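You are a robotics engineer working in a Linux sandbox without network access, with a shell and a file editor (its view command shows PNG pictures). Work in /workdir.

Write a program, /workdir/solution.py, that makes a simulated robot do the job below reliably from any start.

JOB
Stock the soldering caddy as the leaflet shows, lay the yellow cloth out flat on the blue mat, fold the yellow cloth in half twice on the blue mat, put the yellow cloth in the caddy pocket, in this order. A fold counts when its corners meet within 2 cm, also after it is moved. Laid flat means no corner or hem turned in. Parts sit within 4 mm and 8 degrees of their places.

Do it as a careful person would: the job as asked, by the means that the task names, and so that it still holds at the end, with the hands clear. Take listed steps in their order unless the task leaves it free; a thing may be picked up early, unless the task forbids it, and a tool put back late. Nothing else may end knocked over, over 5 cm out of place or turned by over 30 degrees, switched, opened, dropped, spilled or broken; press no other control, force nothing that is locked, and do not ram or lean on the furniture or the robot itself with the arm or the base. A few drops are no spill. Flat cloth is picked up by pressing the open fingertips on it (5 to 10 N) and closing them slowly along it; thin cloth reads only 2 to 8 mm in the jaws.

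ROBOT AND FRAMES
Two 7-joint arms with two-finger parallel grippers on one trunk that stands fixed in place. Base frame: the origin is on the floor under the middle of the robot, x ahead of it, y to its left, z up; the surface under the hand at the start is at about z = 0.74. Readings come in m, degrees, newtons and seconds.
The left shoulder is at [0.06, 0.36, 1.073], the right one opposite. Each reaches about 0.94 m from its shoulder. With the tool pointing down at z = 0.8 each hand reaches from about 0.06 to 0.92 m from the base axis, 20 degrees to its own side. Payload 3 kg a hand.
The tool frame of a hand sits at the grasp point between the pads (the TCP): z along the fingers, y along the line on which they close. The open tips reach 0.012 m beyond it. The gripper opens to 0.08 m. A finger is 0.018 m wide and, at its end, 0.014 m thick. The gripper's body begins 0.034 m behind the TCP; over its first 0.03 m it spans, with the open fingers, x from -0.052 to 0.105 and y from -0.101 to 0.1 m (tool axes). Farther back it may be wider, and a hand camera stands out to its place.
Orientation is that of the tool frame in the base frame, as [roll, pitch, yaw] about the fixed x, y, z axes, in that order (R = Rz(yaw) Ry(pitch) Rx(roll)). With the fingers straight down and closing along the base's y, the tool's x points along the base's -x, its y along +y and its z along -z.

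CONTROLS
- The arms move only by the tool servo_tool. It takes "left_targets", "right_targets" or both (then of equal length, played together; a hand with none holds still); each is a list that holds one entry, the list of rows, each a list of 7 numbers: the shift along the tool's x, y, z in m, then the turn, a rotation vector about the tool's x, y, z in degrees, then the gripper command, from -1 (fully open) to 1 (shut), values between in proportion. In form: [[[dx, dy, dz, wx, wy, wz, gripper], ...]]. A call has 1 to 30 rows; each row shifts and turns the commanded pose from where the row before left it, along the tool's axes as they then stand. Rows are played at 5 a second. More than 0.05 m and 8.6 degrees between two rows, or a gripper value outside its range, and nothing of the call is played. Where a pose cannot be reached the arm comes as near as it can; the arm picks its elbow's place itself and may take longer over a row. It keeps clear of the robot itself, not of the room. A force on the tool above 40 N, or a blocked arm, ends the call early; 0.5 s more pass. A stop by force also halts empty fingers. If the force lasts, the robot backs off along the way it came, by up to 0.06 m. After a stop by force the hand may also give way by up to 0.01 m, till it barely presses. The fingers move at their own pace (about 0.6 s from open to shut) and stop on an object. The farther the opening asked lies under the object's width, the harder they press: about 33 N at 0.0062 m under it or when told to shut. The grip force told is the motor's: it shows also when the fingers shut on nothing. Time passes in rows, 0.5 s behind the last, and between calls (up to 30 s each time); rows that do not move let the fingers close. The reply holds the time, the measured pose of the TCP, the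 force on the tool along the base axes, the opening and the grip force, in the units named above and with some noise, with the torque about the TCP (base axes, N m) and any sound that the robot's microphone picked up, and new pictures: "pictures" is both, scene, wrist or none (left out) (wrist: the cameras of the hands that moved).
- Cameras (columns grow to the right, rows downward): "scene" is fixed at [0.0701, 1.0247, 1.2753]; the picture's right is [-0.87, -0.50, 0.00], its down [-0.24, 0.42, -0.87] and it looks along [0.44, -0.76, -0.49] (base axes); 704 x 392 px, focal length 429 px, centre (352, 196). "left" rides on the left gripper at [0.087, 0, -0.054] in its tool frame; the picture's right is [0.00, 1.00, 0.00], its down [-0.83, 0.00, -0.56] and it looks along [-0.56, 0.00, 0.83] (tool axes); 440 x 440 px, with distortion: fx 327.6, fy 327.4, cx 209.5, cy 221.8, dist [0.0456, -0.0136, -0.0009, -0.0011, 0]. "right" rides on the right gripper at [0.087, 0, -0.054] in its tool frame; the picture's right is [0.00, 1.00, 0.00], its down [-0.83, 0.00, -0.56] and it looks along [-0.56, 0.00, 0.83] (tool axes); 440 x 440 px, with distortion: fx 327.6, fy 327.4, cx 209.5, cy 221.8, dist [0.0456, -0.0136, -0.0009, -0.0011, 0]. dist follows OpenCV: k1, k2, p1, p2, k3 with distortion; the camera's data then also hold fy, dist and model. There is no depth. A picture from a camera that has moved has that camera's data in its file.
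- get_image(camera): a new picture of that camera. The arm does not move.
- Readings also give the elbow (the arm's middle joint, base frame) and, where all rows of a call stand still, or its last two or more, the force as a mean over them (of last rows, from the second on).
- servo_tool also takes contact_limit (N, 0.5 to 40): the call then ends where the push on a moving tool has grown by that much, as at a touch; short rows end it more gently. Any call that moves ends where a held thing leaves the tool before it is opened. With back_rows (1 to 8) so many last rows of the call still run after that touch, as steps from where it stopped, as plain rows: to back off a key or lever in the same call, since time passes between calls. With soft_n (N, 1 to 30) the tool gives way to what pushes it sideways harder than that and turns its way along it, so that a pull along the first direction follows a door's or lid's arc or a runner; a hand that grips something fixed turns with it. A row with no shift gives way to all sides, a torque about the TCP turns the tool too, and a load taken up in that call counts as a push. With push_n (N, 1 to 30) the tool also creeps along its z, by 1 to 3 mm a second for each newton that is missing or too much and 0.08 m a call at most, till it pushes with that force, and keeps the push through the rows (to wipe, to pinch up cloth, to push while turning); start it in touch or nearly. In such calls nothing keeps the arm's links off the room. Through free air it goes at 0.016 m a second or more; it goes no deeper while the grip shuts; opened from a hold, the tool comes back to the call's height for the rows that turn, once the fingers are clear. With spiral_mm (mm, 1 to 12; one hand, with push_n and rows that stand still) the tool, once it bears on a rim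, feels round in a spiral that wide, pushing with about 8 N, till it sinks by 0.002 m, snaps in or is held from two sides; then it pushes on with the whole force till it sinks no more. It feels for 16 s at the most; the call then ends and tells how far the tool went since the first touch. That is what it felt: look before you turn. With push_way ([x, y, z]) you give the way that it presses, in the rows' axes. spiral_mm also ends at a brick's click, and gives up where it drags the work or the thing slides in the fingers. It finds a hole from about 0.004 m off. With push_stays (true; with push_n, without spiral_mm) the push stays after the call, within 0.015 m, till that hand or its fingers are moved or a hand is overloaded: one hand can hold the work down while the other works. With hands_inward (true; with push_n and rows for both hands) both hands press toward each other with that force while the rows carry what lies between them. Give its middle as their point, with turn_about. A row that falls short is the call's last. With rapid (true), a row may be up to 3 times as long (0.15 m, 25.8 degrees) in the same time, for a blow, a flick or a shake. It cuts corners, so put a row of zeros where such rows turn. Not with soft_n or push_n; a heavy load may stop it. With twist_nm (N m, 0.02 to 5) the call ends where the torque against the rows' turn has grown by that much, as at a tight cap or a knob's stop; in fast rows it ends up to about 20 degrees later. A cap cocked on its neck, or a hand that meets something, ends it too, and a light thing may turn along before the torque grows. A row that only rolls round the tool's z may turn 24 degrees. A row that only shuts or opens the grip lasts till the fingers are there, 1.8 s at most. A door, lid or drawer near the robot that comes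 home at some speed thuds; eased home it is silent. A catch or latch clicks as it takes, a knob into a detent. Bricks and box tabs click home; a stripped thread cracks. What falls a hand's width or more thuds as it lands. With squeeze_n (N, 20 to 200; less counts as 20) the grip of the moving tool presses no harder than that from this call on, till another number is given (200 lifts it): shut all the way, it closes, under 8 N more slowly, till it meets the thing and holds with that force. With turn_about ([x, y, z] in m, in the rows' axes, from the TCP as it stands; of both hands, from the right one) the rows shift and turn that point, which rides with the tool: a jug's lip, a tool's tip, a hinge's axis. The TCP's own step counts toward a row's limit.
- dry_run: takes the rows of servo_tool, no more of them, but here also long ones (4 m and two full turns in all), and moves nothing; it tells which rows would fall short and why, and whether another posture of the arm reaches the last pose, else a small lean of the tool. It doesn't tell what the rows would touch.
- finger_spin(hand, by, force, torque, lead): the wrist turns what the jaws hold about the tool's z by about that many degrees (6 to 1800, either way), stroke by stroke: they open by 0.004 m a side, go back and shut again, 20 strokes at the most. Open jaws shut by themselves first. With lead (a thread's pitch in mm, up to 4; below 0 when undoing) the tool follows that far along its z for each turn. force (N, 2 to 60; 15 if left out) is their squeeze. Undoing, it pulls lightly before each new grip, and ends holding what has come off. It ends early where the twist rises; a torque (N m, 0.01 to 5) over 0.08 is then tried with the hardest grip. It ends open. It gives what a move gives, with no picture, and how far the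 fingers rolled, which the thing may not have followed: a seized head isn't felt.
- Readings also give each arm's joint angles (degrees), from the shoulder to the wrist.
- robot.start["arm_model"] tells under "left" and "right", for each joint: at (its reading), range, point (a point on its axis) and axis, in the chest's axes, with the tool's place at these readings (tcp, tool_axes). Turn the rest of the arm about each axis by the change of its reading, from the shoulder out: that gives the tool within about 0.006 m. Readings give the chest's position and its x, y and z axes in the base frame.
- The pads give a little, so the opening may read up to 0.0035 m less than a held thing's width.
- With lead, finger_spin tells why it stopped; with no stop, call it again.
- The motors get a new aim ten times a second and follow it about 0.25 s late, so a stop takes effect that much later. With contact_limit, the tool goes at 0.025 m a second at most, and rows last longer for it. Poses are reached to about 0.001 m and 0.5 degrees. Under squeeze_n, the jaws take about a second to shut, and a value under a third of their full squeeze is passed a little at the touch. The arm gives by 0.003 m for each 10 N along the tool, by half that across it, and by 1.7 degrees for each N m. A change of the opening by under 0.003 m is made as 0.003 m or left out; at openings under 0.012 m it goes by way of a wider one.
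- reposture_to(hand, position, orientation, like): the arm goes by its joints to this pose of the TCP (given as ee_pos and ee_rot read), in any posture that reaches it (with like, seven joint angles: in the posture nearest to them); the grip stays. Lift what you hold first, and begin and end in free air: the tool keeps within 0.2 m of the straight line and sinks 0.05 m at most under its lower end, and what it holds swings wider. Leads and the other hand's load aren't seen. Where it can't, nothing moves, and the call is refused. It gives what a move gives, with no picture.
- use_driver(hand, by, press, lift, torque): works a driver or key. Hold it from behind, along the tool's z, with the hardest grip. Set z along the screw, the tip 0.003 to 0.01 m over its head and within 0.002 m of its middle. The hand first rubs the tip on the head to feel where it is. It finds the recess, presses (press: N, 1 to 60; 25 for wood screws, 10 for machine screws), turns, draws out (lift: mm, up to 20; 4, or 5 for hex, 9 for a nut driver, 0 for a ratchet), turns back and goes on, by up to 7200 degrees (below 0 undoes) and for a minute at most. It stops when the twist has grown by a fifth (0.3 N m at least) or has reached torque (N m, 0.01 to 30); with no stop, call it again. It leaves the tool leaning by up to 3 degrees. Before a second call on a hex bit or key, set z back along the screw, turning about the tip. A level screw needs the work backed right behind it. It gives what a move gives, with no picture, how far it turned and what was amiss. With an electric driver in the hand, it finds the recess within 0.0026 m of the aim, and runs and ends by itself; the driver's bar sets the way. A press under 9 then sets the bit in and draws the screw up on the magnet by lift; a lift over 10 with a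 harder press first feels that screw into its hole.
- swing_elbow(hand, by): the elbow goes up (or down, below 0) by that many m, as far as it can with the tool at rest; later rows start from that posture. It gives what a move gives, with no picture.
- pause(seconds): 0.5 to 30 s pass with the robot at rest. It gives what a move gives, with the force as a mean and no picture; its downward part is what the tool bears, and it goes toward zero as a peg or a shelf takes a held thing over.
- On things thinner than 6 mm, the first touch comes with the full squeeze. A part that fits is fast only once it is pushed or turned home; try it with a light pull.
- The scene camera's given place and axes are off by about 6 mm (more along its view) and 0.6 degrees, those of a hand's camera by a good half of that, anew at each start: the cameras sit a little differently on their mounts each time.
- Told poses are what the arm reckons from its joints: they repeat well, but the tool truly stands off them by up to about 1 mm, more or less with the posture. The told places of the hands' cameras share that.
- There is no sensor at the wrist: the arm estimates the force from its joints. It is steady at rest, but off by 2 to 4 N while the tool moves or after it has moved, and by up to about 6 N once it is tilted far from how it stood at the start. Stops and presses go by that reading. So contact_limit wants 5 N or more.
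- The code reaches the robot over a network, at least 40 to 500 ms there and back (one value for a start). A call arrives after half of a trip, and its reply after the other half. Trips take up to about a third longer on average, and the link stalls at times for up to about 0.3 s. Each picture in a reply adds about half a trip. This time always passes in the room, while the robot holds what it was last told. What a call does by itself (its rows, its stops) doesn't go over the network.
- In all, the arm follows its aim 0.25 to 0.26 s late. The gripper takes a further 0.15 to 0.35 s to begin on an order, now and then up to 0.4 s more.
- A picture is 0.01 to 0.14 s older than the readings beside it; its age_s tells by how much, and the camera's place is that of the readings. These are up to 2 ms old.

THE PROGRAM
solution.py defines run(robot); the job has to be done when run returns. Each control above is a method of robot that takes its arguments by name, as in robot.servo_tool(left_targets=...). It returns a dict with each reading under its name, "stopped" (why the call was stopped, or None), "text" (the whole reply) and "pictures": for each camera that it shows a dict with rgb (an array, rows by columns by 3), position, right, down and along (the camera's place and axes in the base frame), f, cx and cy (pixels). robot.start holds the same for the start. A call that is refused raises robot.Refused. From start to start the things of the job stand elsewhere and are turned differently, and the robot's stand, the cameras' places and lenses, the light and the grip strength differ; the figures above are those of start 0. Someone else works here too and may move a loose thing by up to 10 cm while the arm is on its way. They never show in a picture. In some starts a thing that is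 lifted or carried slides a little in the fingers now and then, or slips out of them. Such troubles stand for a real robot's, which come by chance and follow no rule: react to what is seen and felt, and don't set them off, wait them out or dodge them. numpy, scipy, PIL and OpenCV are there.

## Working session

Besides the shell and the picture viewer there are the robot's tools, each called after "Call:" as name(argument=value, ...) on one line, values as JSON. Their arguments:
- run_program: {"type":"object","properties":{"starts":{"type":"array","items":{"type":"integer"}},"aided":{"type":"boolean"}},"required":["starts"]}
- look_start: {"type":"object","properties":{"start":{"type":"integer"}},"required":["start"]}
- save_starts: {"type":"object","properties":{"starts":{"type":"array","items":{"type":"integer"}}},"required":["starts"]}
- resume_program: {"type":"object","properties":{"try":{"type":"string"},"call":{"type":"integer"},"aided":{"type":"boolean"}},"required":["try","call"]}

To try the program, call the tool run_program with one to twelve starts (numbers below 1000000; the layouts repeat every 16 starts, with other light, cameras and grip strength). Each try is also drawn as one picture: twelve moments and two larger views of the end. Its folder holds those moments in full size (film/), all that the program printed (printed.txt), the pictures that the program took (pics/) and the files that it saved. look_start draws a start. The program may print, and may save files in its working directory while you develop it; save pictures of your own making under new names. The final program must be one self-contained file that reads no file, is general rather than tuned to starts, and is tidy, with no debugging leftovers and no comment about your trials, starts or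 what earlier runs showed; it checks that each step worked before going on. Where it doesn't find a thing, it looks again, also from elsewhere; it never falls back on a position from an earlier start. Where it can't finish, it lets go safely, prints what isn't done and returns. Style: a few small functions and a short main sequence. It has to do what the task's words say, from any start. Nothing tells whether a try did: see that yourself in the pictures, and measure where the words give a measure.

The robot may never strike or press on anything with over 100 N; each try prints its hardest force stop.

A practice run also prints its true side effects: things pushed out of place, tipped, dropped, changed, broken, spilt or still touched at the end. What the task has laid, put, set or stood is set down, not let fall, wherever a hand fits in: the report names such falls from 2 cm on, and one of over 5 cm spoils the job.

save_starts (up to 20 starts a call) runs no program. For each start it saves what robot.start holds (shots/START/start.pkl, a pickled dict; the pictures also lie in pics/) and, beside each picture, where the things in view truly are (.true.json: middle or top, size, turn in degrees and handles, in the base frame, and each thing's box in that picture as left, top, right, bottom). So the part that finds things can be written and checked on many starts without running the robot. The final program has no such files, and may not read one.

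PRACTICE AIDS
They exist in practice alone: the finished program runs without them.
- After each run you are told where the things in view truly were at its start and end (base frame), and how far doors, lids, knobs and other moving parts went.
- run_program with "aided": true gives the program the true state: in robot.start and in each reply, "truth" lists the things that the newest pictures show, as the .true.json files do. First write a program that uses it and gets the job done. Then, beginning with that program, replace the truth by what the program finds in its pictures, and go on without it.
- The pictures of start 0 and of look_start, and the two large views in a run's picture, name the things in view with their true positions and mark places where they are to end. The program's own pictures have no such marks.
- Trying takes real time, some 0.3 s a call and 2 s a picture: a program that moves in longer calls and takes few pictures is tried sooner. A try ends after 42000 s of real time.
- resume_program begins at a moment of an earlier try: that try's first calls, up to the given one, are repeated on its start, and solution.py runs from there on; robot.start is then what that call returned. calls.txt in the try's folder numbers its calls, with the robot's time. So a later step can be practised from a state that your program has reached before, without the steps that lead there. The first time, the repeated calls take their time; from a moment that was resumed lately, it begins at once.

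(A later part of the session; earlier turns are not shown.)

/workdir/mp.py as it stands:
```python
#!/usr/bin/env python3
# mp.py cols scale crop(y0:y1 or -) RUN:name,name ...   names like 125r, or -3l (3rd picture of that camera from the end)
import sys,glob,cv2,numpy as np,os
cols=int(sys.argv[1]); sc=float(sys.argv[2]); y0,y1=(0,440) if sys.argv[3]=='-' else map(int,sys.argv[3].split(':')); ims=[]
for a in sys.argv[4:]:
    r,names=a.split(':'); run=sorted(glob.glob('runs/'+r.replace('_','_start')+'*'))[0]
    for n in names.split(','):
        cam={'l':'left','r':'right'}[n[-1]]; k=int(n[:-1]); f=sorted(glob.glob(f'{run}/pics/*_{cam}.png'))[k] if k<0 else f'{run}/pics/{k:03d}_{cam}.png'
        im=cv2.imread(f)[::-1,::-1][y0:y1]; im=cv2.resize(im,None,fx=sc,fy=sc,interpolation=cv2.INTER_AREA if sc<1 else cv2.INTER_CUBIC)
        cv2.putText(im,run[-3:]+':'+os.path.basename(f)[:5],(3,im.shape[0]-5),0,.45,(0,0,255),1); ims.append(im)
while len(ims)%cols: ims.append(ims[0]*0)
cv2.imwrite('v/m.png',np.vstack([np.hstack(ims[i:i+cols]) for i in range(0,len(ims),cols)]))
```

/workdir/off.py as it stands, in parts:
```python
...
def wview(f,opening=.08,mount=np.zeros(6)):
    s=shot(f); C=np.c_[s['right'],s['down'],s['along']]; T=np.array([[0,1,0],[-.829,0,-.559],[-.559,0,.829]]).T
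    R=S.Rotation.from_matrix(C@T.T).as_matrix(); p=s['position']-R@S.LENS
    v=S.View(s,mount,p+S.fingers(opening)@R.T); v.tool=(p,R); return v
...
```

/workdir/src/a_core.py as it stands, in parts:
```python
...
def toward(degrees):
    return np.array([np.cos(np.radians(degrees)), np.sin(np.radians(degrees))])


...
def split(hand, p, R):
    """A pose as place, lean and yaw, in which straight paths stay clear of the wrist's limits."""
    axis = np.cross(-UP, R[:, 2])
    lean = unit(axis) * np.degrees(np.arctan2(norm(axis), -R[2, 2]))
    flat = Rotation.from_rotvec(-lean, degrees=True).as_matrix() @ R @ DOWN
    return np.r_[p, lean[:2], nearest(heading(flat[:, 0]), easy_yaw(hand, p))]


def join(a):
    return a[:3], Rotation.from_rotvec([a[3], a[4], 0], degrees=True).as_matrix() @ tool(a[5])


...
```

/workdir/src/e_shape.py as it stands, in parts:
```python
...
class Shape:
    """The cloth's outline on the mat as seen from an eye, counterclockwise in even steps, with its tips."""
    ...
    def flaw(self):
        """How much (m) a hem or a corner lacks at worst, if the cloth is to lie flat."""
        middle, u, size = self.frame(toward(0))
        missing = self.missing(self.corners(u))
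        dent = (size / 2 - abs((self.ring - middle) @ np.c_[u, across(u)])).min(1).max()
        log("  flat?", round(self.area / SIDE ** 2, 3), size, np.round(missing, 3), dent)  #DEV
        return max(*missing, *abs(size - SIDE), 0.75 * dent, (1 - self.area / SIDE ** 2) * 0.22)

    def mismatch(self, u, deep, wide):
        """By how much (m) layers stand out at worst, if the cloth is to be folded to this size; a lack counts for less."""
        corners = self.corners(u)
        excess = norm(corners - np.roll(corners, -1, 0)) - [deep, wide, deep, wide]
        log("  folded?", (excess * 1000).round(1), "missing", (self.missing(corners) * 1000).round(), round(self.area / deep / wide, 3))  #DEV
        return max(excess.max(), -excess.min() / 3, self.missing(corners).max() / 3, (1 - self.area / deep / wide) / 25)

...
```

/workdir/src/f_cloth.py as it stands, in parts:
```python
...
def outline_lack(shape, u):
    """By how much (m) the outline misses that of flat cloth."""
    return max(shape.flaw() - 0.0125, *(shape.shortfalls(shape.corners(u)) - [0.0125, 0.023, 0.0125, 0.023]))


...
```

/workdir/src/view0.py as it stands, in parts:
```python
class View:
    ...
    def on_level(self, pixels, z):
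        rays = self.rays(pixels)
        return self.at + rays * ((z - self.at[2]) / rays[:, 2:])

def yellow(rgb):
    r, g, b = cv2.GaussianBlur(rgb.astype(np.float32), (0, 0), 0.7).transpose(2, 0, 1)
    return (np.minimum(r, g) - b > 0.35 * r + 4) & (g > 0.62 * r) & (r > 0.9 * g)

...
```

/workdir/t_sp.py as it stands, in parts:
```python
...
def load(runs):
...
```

```bash
cd /workdir; cp final_v1.py solution.py; cut -c1-170 runs/060_start907/log.txt | grep -v "top \|in hand\|held\|\(bottle\|pot\|jar\) survey" | head -90
```

```text
   braid box survey 0.48 at [0.405, 0.317, 0.764] tilt 72 err [1.0, -0.5, -1.6] true tilt 70
== braid box t 184.3 real 14
   braid box again 0.43 moved [0.4 0.4 0.6] gone [] at [0.405, 0.318, 0.765] tilt 70 err [1.4, -0.1, -1.1] true tilt 70
  plan braid box 2.40 1 15 pick [0.419, 0.298, 0.779, 43.162, 11.887, -37.4] 0.0010 put [0.435, 0.595, 0.793, -25.981, -15.0, -60.0] 0.1528 w [0.048, 0.06]
   braid box again 0.64 moved [-0.1 -0.  -0.2] gone [] at [0.405, 0.318, 0.765] tilt 71 err [1.3, -0.1, -1.3] true tilt 70
  gripped 0.0480 t 202.1 real 32 | l [0.4189, 0.2989, 0.7788] F [-2.0, -1.1, 1.7] w 0.0324
   braid box survey 0.47 at [0.399, 0.327, 0.758] tilt 92 err [3.0, 0.3, 0.2] true tilt 87
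== braid box t 219.4 real 51
   braid box again 0.37 moved [ 0.3 -0.2  0.8] gone [] at [0.399, 0.327, 0.759] tilt 90 err [3.3, 0.1, 1.0] true tilt 87
  plan braid box 4.05 12 170 pick [0.399, 0.327, 0.766, 0.0, -0.0, 10.797] 0.0110 put [0.435, 0.59, 0.756, 0.0, -0.0, 10.797] 0.0770 w [0.052, 0.064]
   braid box again 0.44 moved [-2.2  0.2 -4.8] gone [] at [0.397, 0.327, 0.754] tilt 88 err [1.1, 0.3, -3.8] true tilt 87
== braid box t 233.4 real 67
   braid box again 0.49 moved [ 0.4 -0.3  2.2] gone [] at [0.397, 0.327, 0.756] tilt 85 err [1.4, -0.0, -1.6] true tilt 87
  plan braid box 2.37 4 15 pick [0.397, 0.327, 0.765, 3.468, -19.697, -170.016] 0.0110 put [0.437, 0.592, 0.758, 3.118, 4.113, -110.888] 0.0952 w [0.052, 0.064]
  unwind left [25.9, -30.3, -31.5, 173.7, -56.6, 21.0, -123.6] [25.9, -30.3, -31.4, 173.7, -56.5, 21.0, -123.4]
   braid box again 0.60 moved [1.9 0.7 2.6] gone [] at [0.399, 0.328, 0.759] tilt 90 err [3.4, 0.7, 1.0] true tilt 87
== braid box t 245.0 real 80
   braid box again 0.34 moved [-1.8 -0.8 -2.4] gone [] at [0.398, 0.327, 0.757] tilt 86 err [1.6, -0.1, -1.4] true tilt 87
  plan braid box 3.24 6 41 pick [0.398, 0.327, 0.766, 0.0, -0.0, 10.072] 0.0150 put [0.438, 0.59, 0.758, 0.887, 18.543, 10.072] 0.0516 w [0.052, 0.064]
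   braid box again 0.70 moved [-0.5  0.3 -0.3] gone [] at [0.397, 0.327, 0.756] tilt 87 err [1.1, 0.2, -1.7] true tilt 87
  gripped 0.0520 t 262.5 real 97 | l [0.397, 0.3266, 0.7655] F [-1.3, -0.9, 0.9] w 0.0513
  unwind left [-2.5, 2.5, -25.5, 135.4, -9.9, 58.8, -11.8] [-19.4, 2.3, -8.6, 135.5, -10.8, 58.8, -11.2]
  STOP 271.6 stopped in row 3 (left hand): the force on the tool changed by as much as was asked; the c
  down 0.0034 t 271.6 real 111 | l [0.4384, 0.5886, 0.7579] F [-1.6, -1.1, 0.4] w 0.0505
== braid box t 275.0 real 116
  plan braid box 4.25 98 128 pick [0.438, 0.573, 0.758, 54.035, 10.259, -79.25] 0.0180 put [0.435, 0.599, 0.783, -35.0, 0.0, -90.0] 0.1525 w [0.048, 0.06]
   braid box again 0.57 moved [ 0.4 -1.5  0. ] gone [] at [0.436, 0.588, 0.749] tilt 90 err [1.7, -0.8, 0.0] true tilt 90
  gripped 0.0480 t 286.8 real 127 | l [0.4387, 0.5716, 0.7584] F [-2.5, -2.6, 3.8] w 0.047
  STOP 295.3 stopped in row 3 (left hand): the force on the tool changed by as much as was asked; the c
  down 0.0051 t 295.3 real 141 | l [0.4351, 0.5992, 0.7851] F [-0.1, 0.0, -0.3] w 0.047
== braid box t 298.5 real 145
  plan braid box 5.23 114 30 pick [0.435, 0.59, 0.783, 0.0, -0.0, -90.0] 0.1478 put [0.514, 0.224, 0.797, 0.0, -0.0, 0.067] 0.0104 w [0.048, 0.06]
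   braid box again 0.45 moved [0.7 0.5 0. ] gone [] at [0.436, 0.59, 0.766] tilt 0 err [1.1, 0.2, 0.0] true tilt 0
  gripped 0.0480 t 308.0 real 154 | l [0.4373, 0.5905, 0.7839] F [-1.9, -1.1, 2.0] w 0.047
  hole [-0.3, 0.1, 0.0]
  STOP 316.4 stopped in row 3 (left hand): the force on the tool changed by as much as was asked; the c
  down 0.0020 t 316.4 real 169 | l [0.5136, 0.2239, 0.797] F [-0.1, -0.7, 0.6] w 0.047
== mask bottle t 319.8 real 172
   mask bottle again 0.84 moved [ 0.7  0.2 -0. ] gone [] at [0.352, 0.441, 0.752] tilt 90 err [-0.2, -0.5, -0.0] true tilt 90
  plan mask bottle 4.71 73 216 pick [0.349, 0.441, 0.758, -0.263, 14.998, 1.005] 0.0430 put [0.432, 0.59, 0.758, -0.263, 14.998, 1.005] 0.0539 w [0.024, 0.036]
   mask bottle again 0.86 moved [0.1 0.  0. ] gone [] at [0.352, 0.442, 0.752] tilt 90 err [-0.1, -0.5, -0.0] true tilt 90
  gripped 0.0240 t 333.8 real 188 | l [0.3495, 0.4413, 0.7581] F [-0.9, -0.8, 0.1] w 0.023
  FURTHER ['mask bottle']
== mask bottle t 355.9 real 212
   mask bottle again 0.31 moved [ 1.4 -0.9 -1.6] gone [] at [0.512, 0.283, 0.774] tilt 165 err [-96.5, -184.6, 761.9] true tilt 90
== paste jar t 360.6 real 219
  plan paste jar 5.34 196 200 pick [0.581, 0.371, 0.785, 0.0, -0.0, -90.0] 0.0200 put [0.635, 0.59, 0.775, 0.0, -0.0, -90.0] 0.0964 w [0.034, 0.046]
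   paste jar again 0.84 moved [0.3 0.  0. ] gone [] at [0.581, 0.371, 0.772] tilt 0 err [0.9, -0.4, 0.0] true tilt 0
  gripped 0.0340 t 374.1 real 231 | l [0.5806, 0.3699, 0.7845] F [-0.6, -0.6, 0.4] w 0.0338
  STOP 381.1 stopped in row 3 (left hand): the force on the tool changed by as much as was asked; the c
  down 0.0022 t 381.1 real 242 | l [0.6356, 0.5899, 0.7742] F [-2.0, -0.7, 0.2] w 0.0338
== mask bottle t 384.7 real 245
   mask bottle again 0.30 moved [ 0.1 -0.2 -0.2] gone [] at [0.512, 0.283, 0.774] tilt 163 err [-96.4, -184.7, 761.7] true tilt 90
== tinner pot t 387.3 real 250
  plan tinner pot 5.34 518 200 pick [0.502, 0.413, 0.776, 0.0, -0.0, -90.0] 0.0719 put [0.595, 0.67, 0.766, 0.0, -0.0, -90.0] 0.0510 w [0.045, 0.057]
   tinner pot again 0.61 moved [ 0.3 -0.4 -1.2] gone [] at [0.502, 0.412, 0.766] tilt 2 err [0.9, -0.8, -0.7] true tilt 0
  gripped 0.0450 t 401.0 real 263 | l [0.5014, 0.4124, 0.7753] F [-1.0, -1.4, 0.0] w 0.0451
  down 0.0025 t 409.4 real 275 | l [0.5954, 0.6701, 0.7655] F [-2.7, -1.0, 4.7] w 0.0451
== mask bottle t 413.2 real 278
   mask bottle again 0.29 moved [-0.4 -0.2 -1. ] gone [] at [0.511, 0.283, 0.773] tilt 152 err [-96.9, -185.0, 760.7] true tilt 90
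  unwind left [18.0, -4.9, -25.5, 128.1, -7.3, 43.6, -162.9] [7.0, -4.5, -14.7, 128.1, -5.8, 43.5, -163.8]
  FURTHER ['mask bottle']
  unwind left [-9.1, 2.2, -25.7, 117.8, -13.6, 57.4, -97.7] [-9.1, 2.1, -25.7, 117.9, -13.6, 57.4, -97.7]
  unwind left [19.2, -4.7, -25.8, 127.9, -3.9, 43.5, -174.4] [8.1, -4.4, -14.9, 127.9, -2.6, 43.5, -175.2]
  FURTHER ['mask bottle']
  unwind left [-8.8, 2.6, -25.8, 117.5, -13.7, 57.7, -97.8] [-23.8, 2.5, -10.4, 117.4, -14.6, 58.0, -97.1]
== mask bottle t 473.7 real 341
  plan mask bottle 4.61 132 202 pick [0.512, 0.287, 0.81, -5.539, 0.691, -22.116] 0.0050 put [0.514, 0.286, 0.801, -0.0, -0.0, -22.039] 0.0084 w [0.024, 0.036]
   mask bottle again 0.10 moved [-2.3  0.4  8.6] gone [] at [0.509, 0.286, 0.808] tilt 0 err [-98.5, -181.9, 796.0] true tilt 90
  FURTHER ['mask bottle']
== mask bottle t 504.2 real 373
   mask bottle again 0.48 moved [-8.8  4.8  0. ] gone [] at [0.499, 0.294, 0.796] tilt 16 err [-109.1, -174.4, 784.2] true tilt 90
  plan mask bottle 5.02 230 204 pick [0.498, 0.294, 0.799, -0.615, -0.459, -53.228] 0.0096 put [0.435, 0.59, 0.779, 12.029, 8.961, -53.314] 0.1244 w [0.024, 0.036]
   mask bottle again 0.41 moved [5.7 1.7 0. ] gone [] at [0.505, 0.295, 0.796] tilt 16 err [-103.4, -172.8, 784.2] true tilt 90
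== mask bottle t 512.8 real 381
   mask bottle again 0.48 moved [-6.8 -0.8  0. ] gone [] at [0.498, 0.294, 0.796] tilt 16 err [-110.2, -173.6, 784.2] true tilt 90
  plan mask bottle 4.74 222 203 pick [0.497, 0.295, 0.799, -13.998, -7.257, -62.595] 0.0196 put [0.435, 0.59, 0.779, -0.0, 0.0, -62.341] 0.1256 w [0.024, 0.036]
  unwind left [15.6, -7.3, -8.7, 152.1, 25.3, 28.7, -77.4] [-7.3, -7.2, 14.6, 151.7, 30.4, 30.0, -80.8]
   mask bottle again 0.39 moved [6.  6.3 0. ] gone [] at [0.504, 0.301, 0.796] tilt 16 err [-104.2, -167.3, 784.2] true tilt 90
== mask bottle t 519.6 real 389
  unwind left [-19.8, -9.8, 26.5, 151.5, 7.6, 37.4, -29.5] [1.6, -8.9, 4.5, 151.6, 1.6, 37.1, -25.3]
   mask bottle again 0.50 moved [-6.  -5.4  0. ] gone [] at [0.498, 0.295, 0.796] tilt 16 err [-110.3, -172.7, 784.2] true tilt 90
  plan mask bottle 4.81 236 203 pick [0.497, 0.296, 0.799, -14.406, -6.41, -66.012] 0.0180 put [0.435, 0.59, 0.779, -0.0, 0.0, -65.63] 0.1248 w [0.024, 0.036]
  unwind left [10.2, -7.0, -3.6, 151.7, 26.8, 30.1, -81.9] [-8.1, -7.2, 15.1, 151.3, 30.7, 31.2, -84.4]
   mask bottle again 0.45 moved [5.9 5.7 0. ] gone [] at [0.504, 0.301, 0.796] tilt 16 err [-104.4, -167.0, 784.2] true tilt 90
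== mask bottle t 528.2 real 398
   mask bottle again 0.47 moved [-6.2 -5.8  0. ] gone [] at [0.497, 0.295, 0.796] tilt 16 err [-110.6, -172.8, 784.2] true tilt 90
  plan mask bottle 4.85 219 200 pick [0.497, 0.296, 0.799, -15.329, -3.693, -76.455] 0.0092 put [0.435, 0.59, 0.779, -0.0, 0.0, -75.696] 0.1240 w [0.024, 0.036]
  unwind left [-6.9, -6.2, 12.9, 149.6, 29.5, 34.9, -94.7] [-6.9, -6.2, 12.9, 149.6, 29.4, 34.8, -94.5]
   mask bottle again 0.47 moved [10.4  7.2  0. ] gone [] at [0.508, 0.302, 0.796] tilt 16 err [-100.2, -165.6, 784.2] true tilt 90
```

```bash
cd /workdir; cat src/e_shape.py; sed -n 280,436p src/f_cloth.py
```

```text
# ---------------------------------------------------------------- the cloth: its shape

SIDE = 0.295
STEP = 0.002


class Shape:
    """The cloth's outline on the mat as seen from an eye, counterclockwise in even steps, with its tips."""

    def __init__(self, points, eye):
        ring = np.r_[points, points[:1]]
        along = np.r_[0, np.cumsum(norm(np.diff(ring, axis=0)))]
        ring = np.stack([np.interp(np.arange(0, along[-1], STEP), along, c) for c in ring.T], 1)
        area = cv2.contourArea(ring.astype(np.float32), oriented=True)
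        self.ring = ndimage.gaussian_filter1d(ring if area > 0 else ring[::-1], 0.7, axis=0, mode="wrap")
        self.area, self.middle, self.eye = abs(area), ring.mean(0), eye
        back, ahead = (np.roll(self.ring, k, 0) - self.ring for k in (12, -12))
        angle = (heading(back.T) - heading(ahead.T)) % 360
        self.tips = list(np.nonzero((angle == ndimage.minimum_filter1d(angle, 21, mode="wrap")) & (angle < 140))[0])

    def __getitem__(self, index):
        return self.ring[index % len(self.ring)]

    def between(self, i, j):
        return self[np.arange(i, j + np.sign(j - i), np.sign(j - i))]

    def line(self, i, j):
        """A point of the outline between two indices, and the outward normal there."""
        points = self.between(min(i, j), max(i, j))
        half = len(points) // 2
        return points.mean(0), -across(unit(points[-half:].mean(0) - points[:half].mean(0)))

    def waviness(self, i, j):
        points = self.between(i, j)
        return abs((points - points[0]) @ across(unit(points[-1] - points[0]))).max()

    def corner(self, i):
        """Where the hems at a tip would meet, and how much (0 to 1) the tip looks like a flat corner."""
        (a, m), (b, n) = self.line(i - 28, i - 7), self.line(i + 7, i + 28)
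        if abs(m @ n) > 0.8:
            return self[i], 0.0
        meet = np.linalg.solve([m, n], [a @ m, b @ n])
        missing = norm(self.between(i - 8, i + 8) - meet).min()
        wavy = sum(self.waviness(i + 2 * s, i + 55 * s) for s in (-1, 1))
        return meet, np.exp(-(m @ n / 0.33) ** 2 - (missing / 0.012) ** 2 - (wavy / 0.028) ** 2)

    def frame(self, u):
        """The rectangle that the hems lie on: its middle, its direction nearest to u, and its size along and across that."""
        def misfit(x):
            return (abs((self.ring - x[:2]) @ np.c_[toward(x[2]), across(toward(x[2]))]) - x[3:] / 2).max(1)

        angle = nearest(cv2.minAreaRect(np.float32(self.ring * 1000))[2], heading(u), 90)
        x = np.r_[self.middle, angle, np.ptp(self.ring @ np.c_[toward(angle), across(toward(angle))], axis=0) - 0.005]
        for scale in (0.004, 0.0015):
            x = least_squares(misfit, x, loss="cauchy", f_scale=scale, x_scale=[1, 1, 400, 1, 1]).x
        return x[:2], toward(x[2]), x[3:]

    def corners(self, u):
        """Where the hems near each corner would meet, in the order of corners_of."""
        middle, u, size = self.frame(u)
        axes, found = np.c_[u, across(u)], []
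        for corner in (corners_of(middle, u, *size) - middle) @ axes:
            inside = (corner - (self.ring - middle) @ axes) * np.sign(corner)
            hems = [inside[(abs(inside[:, 1 - k] - 0.04) < 0.027) & (inside[:, k] < 0.03), k] for k in (0, 1)]
            found.append(middle + axes @ (corner - np.sign(corner) * [np.percentile(np.r_[hem, 0.03], 30) for hem in hems]))
        return np.array(found)

    def missing(self, corners):
        return np.array([norm(self.ring - corner).min() for corner in corners])

    def ends(self, corners):
        """The points of the outline that lie farthest toward the corners."""
        return self.ring[np.argmax(self.ring @ (corners - self.middle).T, 0)]

    def shortfalls(self, corners):
        """How much the left, the far, the right and the near hem lack."""
        return SIDE - norm(self.ends(corners) - np.roll(self.ends(corners), -1, 0))

    def flaw(self):
        """How much (m) a hem or a corner lacks at worst, if the cloth is to lie flat."""
        middle, u, size = self.frame(toward(0))
        missing = self.missing(self.corners(u))
        dent = (size / 2 - abs((self.ring - middle) @ np.c_[u, across(u)])).min(1).max()
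        log("  flat?", round(self.area / SIDE ** 2, 3), size, np.round(missing, 3), dent)  #DEV
        return max(*missing, *abs(size - SIDE), 0.75 * dent, (1 - self.area / SIDE ** 2) * 0.22)

    def mismatch(self, u, deep, wide):
        """By how much (m) layers stand out at worst, if the cloth is to be folded to this size; a lack counts for less."""
        corners = self.corners(u)
        excess = norm(corners - np.roll(corners, -1, 0)) - [deep, wide, deep, wide]
        log("  folded?", (excess * 1000).round(1), "missing", (self.missing(corners) * 1000).round(), round(self.area / deep / wide, 3))  #DEV
        return max(excess.max(), -excess.min() / 3, self.missing(corners).max() / 3, (1 - self.area / deep / wide) / 25)

    def is_folded(self):
        return self.area < 0.6 * SIDE ** 2 and self.area > 0.85 * np.prod(cv2.minAreaRect(np.float32(self.ring))[1])

    def edge(self, start, way):
        """Where the outline lies from a place in the cloth, going one way."""
        ahead = (abs((self.ring - start) @ across(way)) < 0.035) & ((self.ring - start) @ way > 0)
        return start + way * np.percentile((self.ring[ahead] - start) @ way, 40)


def corners_of(middle, u, deep, wide):
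    """Near left, far left, far right and near right."""
    return np.array([middle + u * deep / 2 * a + across(u) * wide / 2 * b for a, b in ((-1, 1), (1, 1), (1, -1), (-1, -1))])


def park(rig, bench, hand):
    left_rest = above(np.maximum(bench.corner + [0.18, 0.42], [0.5, 0]), 0.28), tool(-60)
    rig.travel(hand, *(RIGHT_REST if hand == "right" else left_rest))


def camera_over(middle, height):
    """The right hand's pose for a look at a place, from as nearly above it as the arm reaches."""
    out = unit(middle - SHOULDER["right"][:2])
    for pitch in range(28, -1, -4):
        pose = camera_at(above(middle - out * height * np.tan(np.radians(28 - pitch)), height), max(heading(out), 20), pitch)
        if reach_left("right", *pose) > 0.01:
            break
    return pose


def look_at_cloth(rig, bench, middle=None, height=0.002):
    """The cloth's shape, seen from above a place or over the whole free strip, failing that from elsewhere."""
    rig.lift(HANDS, 0.1)
    park(rig, bench, "left")
    wide = [camera_at(above(bench.corner + [0.075, y], 0.47), 0, 10) for y in (-0.2, 0.1, -0.35)]
    for pose in wide if middle is None else [camera_over(middle, 0.37 if height > 0.002 else 0.41)] + wide:
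        rig.travel("right", *pose)
        view = bench.note(rig.view("right"))
        cl("state" if middle is None else "close")  #DEV
        outlines, _ = cv2.findContours(yellow(view).astype(np.uint8), cv2.RETR_EXTERNAL, cv2.CHAIN_APPROX_NONE)
        if any(cv2.contourArea(outline) > 1500 for outline in outlines):
            return Shape(view.on_level(max(outlines, key=cv2.contourArea)[:, 0], MAT + height)[:, :2], view.at)
    raise Unfinished("the cloth was not found")


def corner_heights(rig, bench, shape, corners, hands=HANDS):
    """How high the corners stand: as far up their lines of sight from above as a low view across the cloth shows yellow."""
    ends, ups, heights = shape.ends(corners), np.arange(0, 0.04, 0.0005), np.zeros(4)
    for hand in hands:
        other, pair = ("right", [2, 3]) if hand == "left" else ("left", [0, 1])
        way = unit(corners[pair].mean(0) - shape.middle)
        park(rig, bench, other)
        rig.travel(hand, *in_reach(hand, *camera_at(above(shape.middle - way * 0.13, 0.14), heading(way), -24)))
        view = rig.view(hand)
        for i in pair:
            foot = above(ends[i] + unit(shape.middle - ends[i]) * 0.002, 0.002)
            sight = foot + np.outer(ups, (shape.eye - foot) / (shape.eye - foot)[2])
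            seen = np.r_[0, ups[sample(yellow(view), view.pixels(sight)) > 0.5], 1]
            heights[i] = seen[np.argmax(np.diff(seen) > 0.004)]
    return heights
        """Parts the hands, each by so much at the most, till the cloth between them is taut."""
        track, before = [], self.half
        for self.half in np.arange(before, np.clip(0.139, before, before + most) + 0.003, 0.0017):
            track.append([pose + (self.rig.opening[hand],) for hand, pose in zip(HANDS, self.poses(middle, height, line))])
        stop = self.rig.play(dict(zip(HANDS, zip(*track))), contact_limit=6)
        self.half = norm(self.rig.pose("left")[0] - self.rig.pose("right")[0]) / 2 - 0.003 * bool(stop)
        say(self.rig, "tightened %.3f to %.3f" % (2 * before, 2 * self.half))  #DEV

    def lay(self, hem, way, length, line):
        """Lays most of the hanging length along a way, the trailing hem ending at a place."""
        stages = (-0.05, length + 0.012), (-0.01, length - 0.008), (length - 0.02, 0.035)
        self.move([(hem + way * ahead, height, line) for ahead, height in stages], 0.12)

    def is_flipped(self, way, line):
        """Whether cloth that is laid along a way comes to lie the other side up."""
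        return toward(heading(self.grips[0].normal) + line - self.line) @ way < 0

    def let_go(self, way, flipped, wide=BITE + GAP):
        """Opens the fingers so that the cloth between them unrolls along the way; a hem that is turned over is wiped open."""
        if flipped:
            steps = [(0, 0, 0.03), (0, 0, 0.03)] + [(s, 0, 0.03) for s in np.arange(0.014, wide + 0.022, 0.012)]
        else:
            opening = np.linspace(0.02, wide, 5)
            steps = [(s / 2, 0, w) for s, w in zip(np.r_[0, 0, opening], np.r_[opening, wide, wide])]
        steps += [(steps[-1][0], up, steps[-1][2]) for up in (0.02, 0.05)]
        tracks = {hand: [] for hand in self.hands}
        for hand, (s, up, opening) in itertools.product(self.hands, steps):
            p, R = self.rig.pose(hand)
            q, S = in_reach(hand, p + np.r_[way * s, up], R)
            tracks[hand].append((q + UP * (tip_depth(S, opening) - tip_depth(R, 0.002)), S, opening))
        self.rig.play(tracks, pictures=PICS)


# ---------------------------------------------------------------- the cloth: where to lay it

def room_on_mat(terrain, corners):
    x, y = (corners - terrain.bench.corner).T
    hems = np.linspace(corners, np.roll(corners, 1, 0), 12).reshape(-1, 2)
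    room = terrain.room(np.c_[hems, [MAT + 0.003] * len(hems)])
    return min(x.min() - 0.005, y.min() + 0.405, room.min() - 0.012 - np.mean(room < 0))


def carry_margins(terrain, grips, line, stages):
    """The room for both hands at these stages (middle, height, how far they may lean to reach) of laying the cloth."""
    carry = Carry(None, grips)
    for middle, height, lean in stages:
        for g, side in zip(grips, (1, -1)):
            yield lean + reach_left(g.hand, above(middle + toward(line) * carry.half * side, height), turn(UP, line - carry.line) @ g.upright)
        poses = carry.poses(middle, height, line)
        yield 2 * (arms_apart(*poses) - 0.04)
        yield from (2 * terrain.room_for_hand(pose, 0.03) for pose in poses)


def grip_margins(terrain, grips):
    yield from (g.stretch() - g.calm for g in grips)
    yield 2 * (elbow_room(grips) - 0.04)
    yield from (g.margin(terrain) for g in grips)


def spread_margins(terrain, middle, u):
    grips = edge_grips(*corners_of(middle, u, SIDE, SIDE)[1:3], u)
    yield from carry_margins(terrain, grips, heading(u) + 90, [(middle - u * 0.11, 0.01, 0.06), (middle + u * 0.17, 0.27, 0.12)])


def flat_margins(terrain, middle, u):
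    """The room for laying the open cloth, for taking its far edge and for taking its middle line."""
    corners = corners_of(middle, u, SIDE, SIDE)
    yield room_on_mat(terrain, corners)
    yield from grip_margins(terrain, sheet_grips(corners))
    yield from grip_margins(terrain, edge_grips(*corners[1:3], u))
    yield from spread_margins(terrain, middle, u)


def aslant_margins(terrain, middle, u):
    """The room for laying cloth that is held by its left corner only, and for taking its left hem then."""
    corners = corners_of(middle + across(u) * 0.04, u, SIDE, SIDE - 0.08)
    grips = edge_grips(corners[1], corners[0], across(u))
    yield room_on_mat(terrain, corners) + 0.01
    yield from (elbow_room(grips) - 0.095, (grips[1].stretch() + 0.18) / 3)
    yield from grip_margins(terrain, grips)
    yield from spread_margins(terrain, middle, u)


def strip_margins(terrain, middle, u, flat):
    """The room for bringing the cloth from its flat place to a strip along u with its spine on the right, and for taking that up."""
    hem, spine = (middle + across(u) * side * SIDE / 4 for side in (1, -1))
    yield room_on_mat(terrain, corners_of(middle, u, SIDE, SIDE / 2))
    yield 0.075 - heading(u) / 1000
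    yield from grip_margins(terrain, strip_grips(hem, spine))
    stages = [(hem + (spine - hem) * s, height, 0.05) for s, height in ((0, 0.11), (0.35, 0.07), (0.7, 0.03), (0.86, 0.008), (1, 0.008))]
    yield from carry_margins(terrain, sheet_grips(corners_of(*flat, SIDE, SIDE)), heading(u), stages)


def stack_margins(terrain, middle, u):
    """The room for laying the cloth folded twice, from far to near, and for taking it up again."""
    corners = corners_of(middle, u, SIDE / 2, SIDE / 2)
    yield room_on_mat(terrain, corners)
    yield from grip_margins(terrain, stack_grips(corners))
    grips = strip_grips(corners[:2].mean(0) - across(u) * 0.013, corners[2:].mean(0))
    yield from carry_margins(terrain, grips, heading(u) + 90, [(middle + u * 0.16, 0.14, 0.08), (middle - u * 0.06, 0.012, 0.03)])


def best_place(terrain, headings, margins, ahead=0.21):
    """The middle and the direction that leave the most room."""
    best, most = None, -1.0
    for step in (0.02, 0.005):
        centre, angles = (best[0], heading(best[1]) + np.array([-3, 0, 3])) if best else (terrain.bench.corner + [ahead, -0.18], headings)
        for x, y, angle in itertools.product(*[range(-2, 3) if best else sorted(range(-4, 5), key=abs)] * 2, angles):
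            place, least = (centre + step * np.array([x, y]), toward(angle)), 1.0
            for margin in margins(terrain, *place):
                least = min(least, margin)
                if least <= most:
                    break
            else:
                best, most = place, least
    log("  place", best[0] - terrain.bench.corner, heading(best[1]), np.round(list(margins(terrain, *best)), 3))  #DEV
    return best


# ---------------------------------------------------------------- the cloth: laying it flat

def leeway(rig):
    """What the checks of the cloth let pass beyond their limits; it grows as the time runs out."""
    return 0.018 * np.interp(rig.now["t"], [HURRY, TIME_UP], [0, 1]) ** 2


def tip_grips(shape, top_only):
    """One-hand grips at the outline's tips, by the edge or on the top layer, each with its tip."""
    for i, hand, side in itertools.product(shape.tips or [0], HANDS, (1, -1)):
        out = shape.line(i - 15, i + 15)[1]
        if top_only:
            yield i, Ridge(hand, shape[i] - out * 0.045, out * side, 2, [0])
        else:
            yield i, Pinch(hand, shape[i] - out * 0.004, out, across(out) * side)


def draw_out(rig, bench, shape, grip):
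    """Lifts the cloth with one hand and draws it out on the mat, so that a corner of it trails; tells where the hand was."""
    hand, row = grip.hand, min(0.29, 0.58 - bench.corner[0])
    end, way = (bench.corner + [row, -0.37], toward(-87)) if hand == "right" else (bench.corner + [row - 0.14, -0.07], toward(125))
    if not pinch_up(rig, [grip]):
        return grip.point
    R = tool(nearest(grip.yaw + heading(way) - heading(grip.normal), easy_yaw(hand, above(end, 0)), 180))
    back = max(s for s in np.arange(0.1, 0.34, 0.02) if s < 0.11 or reach_left(hand, above(end - way * s, 0.36)) > -0.1)
    hanging = [in_reach(hand, above(shape.middle, 0.3), grip.R), in_reach(hand, above(end - way * back, 0.38), R)]
    rig.go({hand: [(above(grip.end, 0.08), None)] + hanging})
    rig.move({hand: [in_reach(hand, above(end - way * back * s, z), R) for s, z in ((0.85, 0.31), (0.55, 0.19), (0.1, 0.045), (0, 0.03))]})
    Carry(rig, [grip]).let_go(way, R[:2, 1] @ way * (grip.upright[:2, 1] @ grip.normal) < 0, 0.03)
    return end + way * BITE / 2


def sweep(rig, terrain, shape, tried):
    """Draws the cloth out by its best tip."""
    grips = []
    for i, grip in tip_grips(shape, shape.is_folded()):
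        worth = shape.corner(i)[1] + 8 * norm(shape[i] - shape.middle) - sum(norm(shape[i] - p) < 0.06 for p in tried)
        worth += 0.2 * (grip.hand == "right") - abs(nearest(grip.yaw - easy_yaw(grip.hand, above(shape[i], 0)), 0)) / 1000
```

```bash
cd /workdir
python3 - <<'EOF'
import glob,os
R='/workdir/runs/060_start907/'
fs=sorted(int(os.path.basename(f).split('_')[0]) for f in glob.glob(R+'pics/*left.png'))
g=[l.split() for l in open(R+'calls.txt') if 'get_image' in l and int(l.split()[0])>103]
fs=fs[-len(g):]
sel=[(p,c[1]) for p,c in zip(fs,g) if 320<float(c[1])<345]; print(sel)
os.system('./mp.py 4 .8 - 060_907:'+','.join('%dl'%p for p,_ in sel[:4]))
print([l.strip() for l in open(R+'calls.txt') if 326<float(l.split()[1])<343])
EOF
for s in 900 901 902 903 904 905 906 908 909 910 911; do echo -n "$s "; tail -1 runs/057_start$s/calls.txt; done
cat > t_903.py <<'EOF'
from off import *
import warnings; warnings.simplefilter('ignore')
st=sys.argv[1]; R='/workdir/runs/057_start'+st
allp=sorted(glob.glob(R+'/pics/*.png'),key=lambda f:int(os.path.basename(f).split('_')[0]))[3:]
ts=[float(l.split()[1]) for l in open(R+'/calls.txt') if 'get_image' in l]
out=[]
for f,t in zip(allp,ts):
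    if 'right' not in f: continue
    j=json.load(open(f[:-3]+'json')); h=j['position'][2]-S.MAT
    if not (.36<h<.48): continue
    v=wview(f); o,_=cv2.findContours(S.yellow(v).astype(np.uint8),cv2.RETR_EXTERNAL,cv2.CHAIN_APPROX_NONE)
    if not any(cv2.contourArea(c)>1500 for c in o): continue
    s=S.Shape(v.on_level(max(o,key=cv2.contourArea)[:,0],S.MAT+.002)[:,:2],v.at); a=s.area/S.SIDE**2
    if h>.45: out.append('\n%4d %s W%.2f'%(t,os.path.basename(f)[:4],a)+(' f%.0f'%(1000*s.flaw()) if a>.85 else ''))
    elif h>.39: out.append('| c f%.0f lack%.0f'%(1000*s.flaw(),1000*S.outline_lack(s,S.toward(15))))
    else: out.append('| FOLD %.2f m%.0f'%(a,1000*s.mismatch(S.toward(50 if a>.4 else 15),S.SIDE if a>.4 else S.SIDE/2,S.SIDE/2)))
print(' '.join(out))
EOF
python3 t_903.py 903 | cut -c1-150
```

```text
[(223, '322.1'), (226, '327.3'), (232, '335.3'), (236, '338.2'), (238, '341.3'), (240, '344.9')]
['188 327.2 s servo_tool', '189 327.3 s get_image', '190 328.9 s servo_tool', '191 330.7 s servo_tool', '192 332.5 s servo_tool', '193 333.8 s servo_tool', '194 335.2 s servo_tool', '195 335.3 s get_image', '196 336.2 s servo_tool', '197 338.1 s servo_tool', '198 338.2 s get_image', '199 341.2 s servo_tool', '200 341.3 s get_image']
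900 2379 6126.7 s get_image
901 542 1260.3 s get_image
902 602 1424.2 s get_image
903 2772 7509.1 s servo_tool
904 2663 6972.0 s get_image
905 606 1307.2 s get_image
906 1483 3826.2 s get_image
908 1154 2569.6 s get_image
909 1617 4137.0 s get_image
910 681 1553.5 s get_image
911 390 797.4 s get_image

 460 277_ W0.24 
 465 281_ W0.24 
 497 293_ W0.36 
 554 310_ W0.49 
 588 324_ W0.39 
 635 342_ W0.82 | c f38 lack69 | c f37 lack68 
 738 384_ W0.70 
 770 396_ W0.38 
 816 413_ W0.53 
 877 431_ W0.89 f24 | c f23 lack10 | c f21 lack8 
1037 482_ W0.94 f13 | c f11 lack1 | c f8 lack-4 | c f11 lack-1 | c f10 lack-2 
1303 575_ W0.94 f13 | c f11 lack-1 | c f10 lack-2 | c f57 lack94 
1470 639_ W0.85 | c f31 lack54 | c f30 lack44 
1604 688_ W0.85 f33 | c f30 lack46 | c f29 lack41 
1729 729_ W0.83 
1776 745_ W0.95 f13 | c f10 lack1 | c f14 lack6 
1939 804_ W0.95 f16 | c f18 lack16 | c f14 lack12 
2008 837_ W0.39 
2064 856_ W0.75 
2121 876_ W0.82 
2172 893_ W0.90 f22 | c f23 lack21 | c f20 lack20 
2309 943_ W0.92 f17 | c f14 lack10 | c f12 lack10 
2419 984_ W0.85 
2466 1000 W0.93 f18 | c f18 lack24 | c f15 lack23 
2602 1047 W0.94 f15 | c f14 lack6 | c f14 lack16 
2722 1090 W0.93 f16 | c f12 lack1 | c f13 lack5 | c f14 lack10 
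2887 1151 W0.77 
2918 1163 W0.45 
2975 1184 W0.92 f17 | c f15 lack7 | c f19 lack6 
3117 1231 W0.94 f14 | c f15 lack8 | c f11 lack11 
3247 1277 W0.93 f17 | c f16 lack10 | c f17 lack4 
3363 1319 W0.93 f17 | c f18 lack13 | c f18 lack14 
3492 1363 W0.94 f19 | c f17 lack5 | c f16 lack7 
3599 1406 W0.92 f23 | c f17 lack15 | c f15 lack21 
3738 1453 W0.93 f21 | c f18 lack7 | c f17 lack8 
3843 1494 W0.93 f16 | c f15 lack4 | c f15 lack11 
3961 1536 W0.93 f17 | c f16 lack3 | c f17 lack4 
4059 1573 W0.51 
4117 1590 W0.62 
4150 1602 W0.37 
4200 1619 W0.70 
4260 1637 W0.82 
4318 1654 W0.89 f25 | c f23 lack38 | c f20 lack26 
4433 1696 W0.95 f17 | c f16 lack5 | c f16 lack3 
4543 1736 W0.95 f17 | c f16 lack4 | c f16 lack8 
4644 1775 W0.94 f15 | c f15 lack3 
4714 1803 W0.89 f24 | c f22 lack14 | c f23 lack12 
4816 1842 W0.95 f15 | c f15 lack6 | c f15 lack5 
4951 1893 W0.94 f16 | c f17 lack4 | c f17 lack5 
5027 1928 W0.43 
5077 1944 W0.71 
5124 1960 W0.94 f14 | c f13 lack1 | c f13 lack0 
5244 2002 W0.90 f21 | c f20 lack31 
5315 2028 W0.92 f17 | c f16 lack10 | c f13 lack7 
5431 2071 W0.91 f21 | c f19 lack28 | c f17 lack23 
5540 2109 W0.94 f14 | c f11 lack2 
5604 2134 W0.90 f21 | c f18 lack32 | c f15 lack20 
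5722 2174 W0.95 f11 | c f9 lack4 
5786 2201 W0.91 f19 | c f16 lack39 
5859 2229 W0.96 f8 | c f8 lack1 
5932 2254 W0.91 f20 | c f17 lack36 
5999 2283 W0.96 f10 | c f10 lack-1 
6059 2309 W0.91 f19 | c f16 lack28 
6123 2335 W0.96 f9 | c f9 lack1 
6182 2362 W0.92 f18 | c f15 lack35 
6257 2393 W0.95 f11 | c f9 lack5 
6324 2420 W0.90 f21 | c f18 lack27 
6396 2448 W0.94 f13 | c f9 lack0 | FOLD 0.48 m1 | FOLD 0.43 m8 
6581 2523 W0.43 
6607 2534 W0.29 
6664 2552 W0.32 
6712 2568 W0.29 
6754 2581 W0.31 
6807 2597 W0.54 
6859 2614 W0.94 f14 | c f14 lack7 
6913 2637 W0.90 f21 | c f22 lack30 
6974 2663 W0.93 f17 | c f20 lack25 
7043 2691 W0.87 f39 | c f37 lack24 
7113 2717 W0.95 f11 | c f11 lack1 | FOLD 0.49 m1 | FOLD 0.45 m8 
7314 2794 W0.41 
7369 2813 W0.48 
7411 2828 W0.20 
7440 2840 W0.20 
7470 2852 W0.42
```

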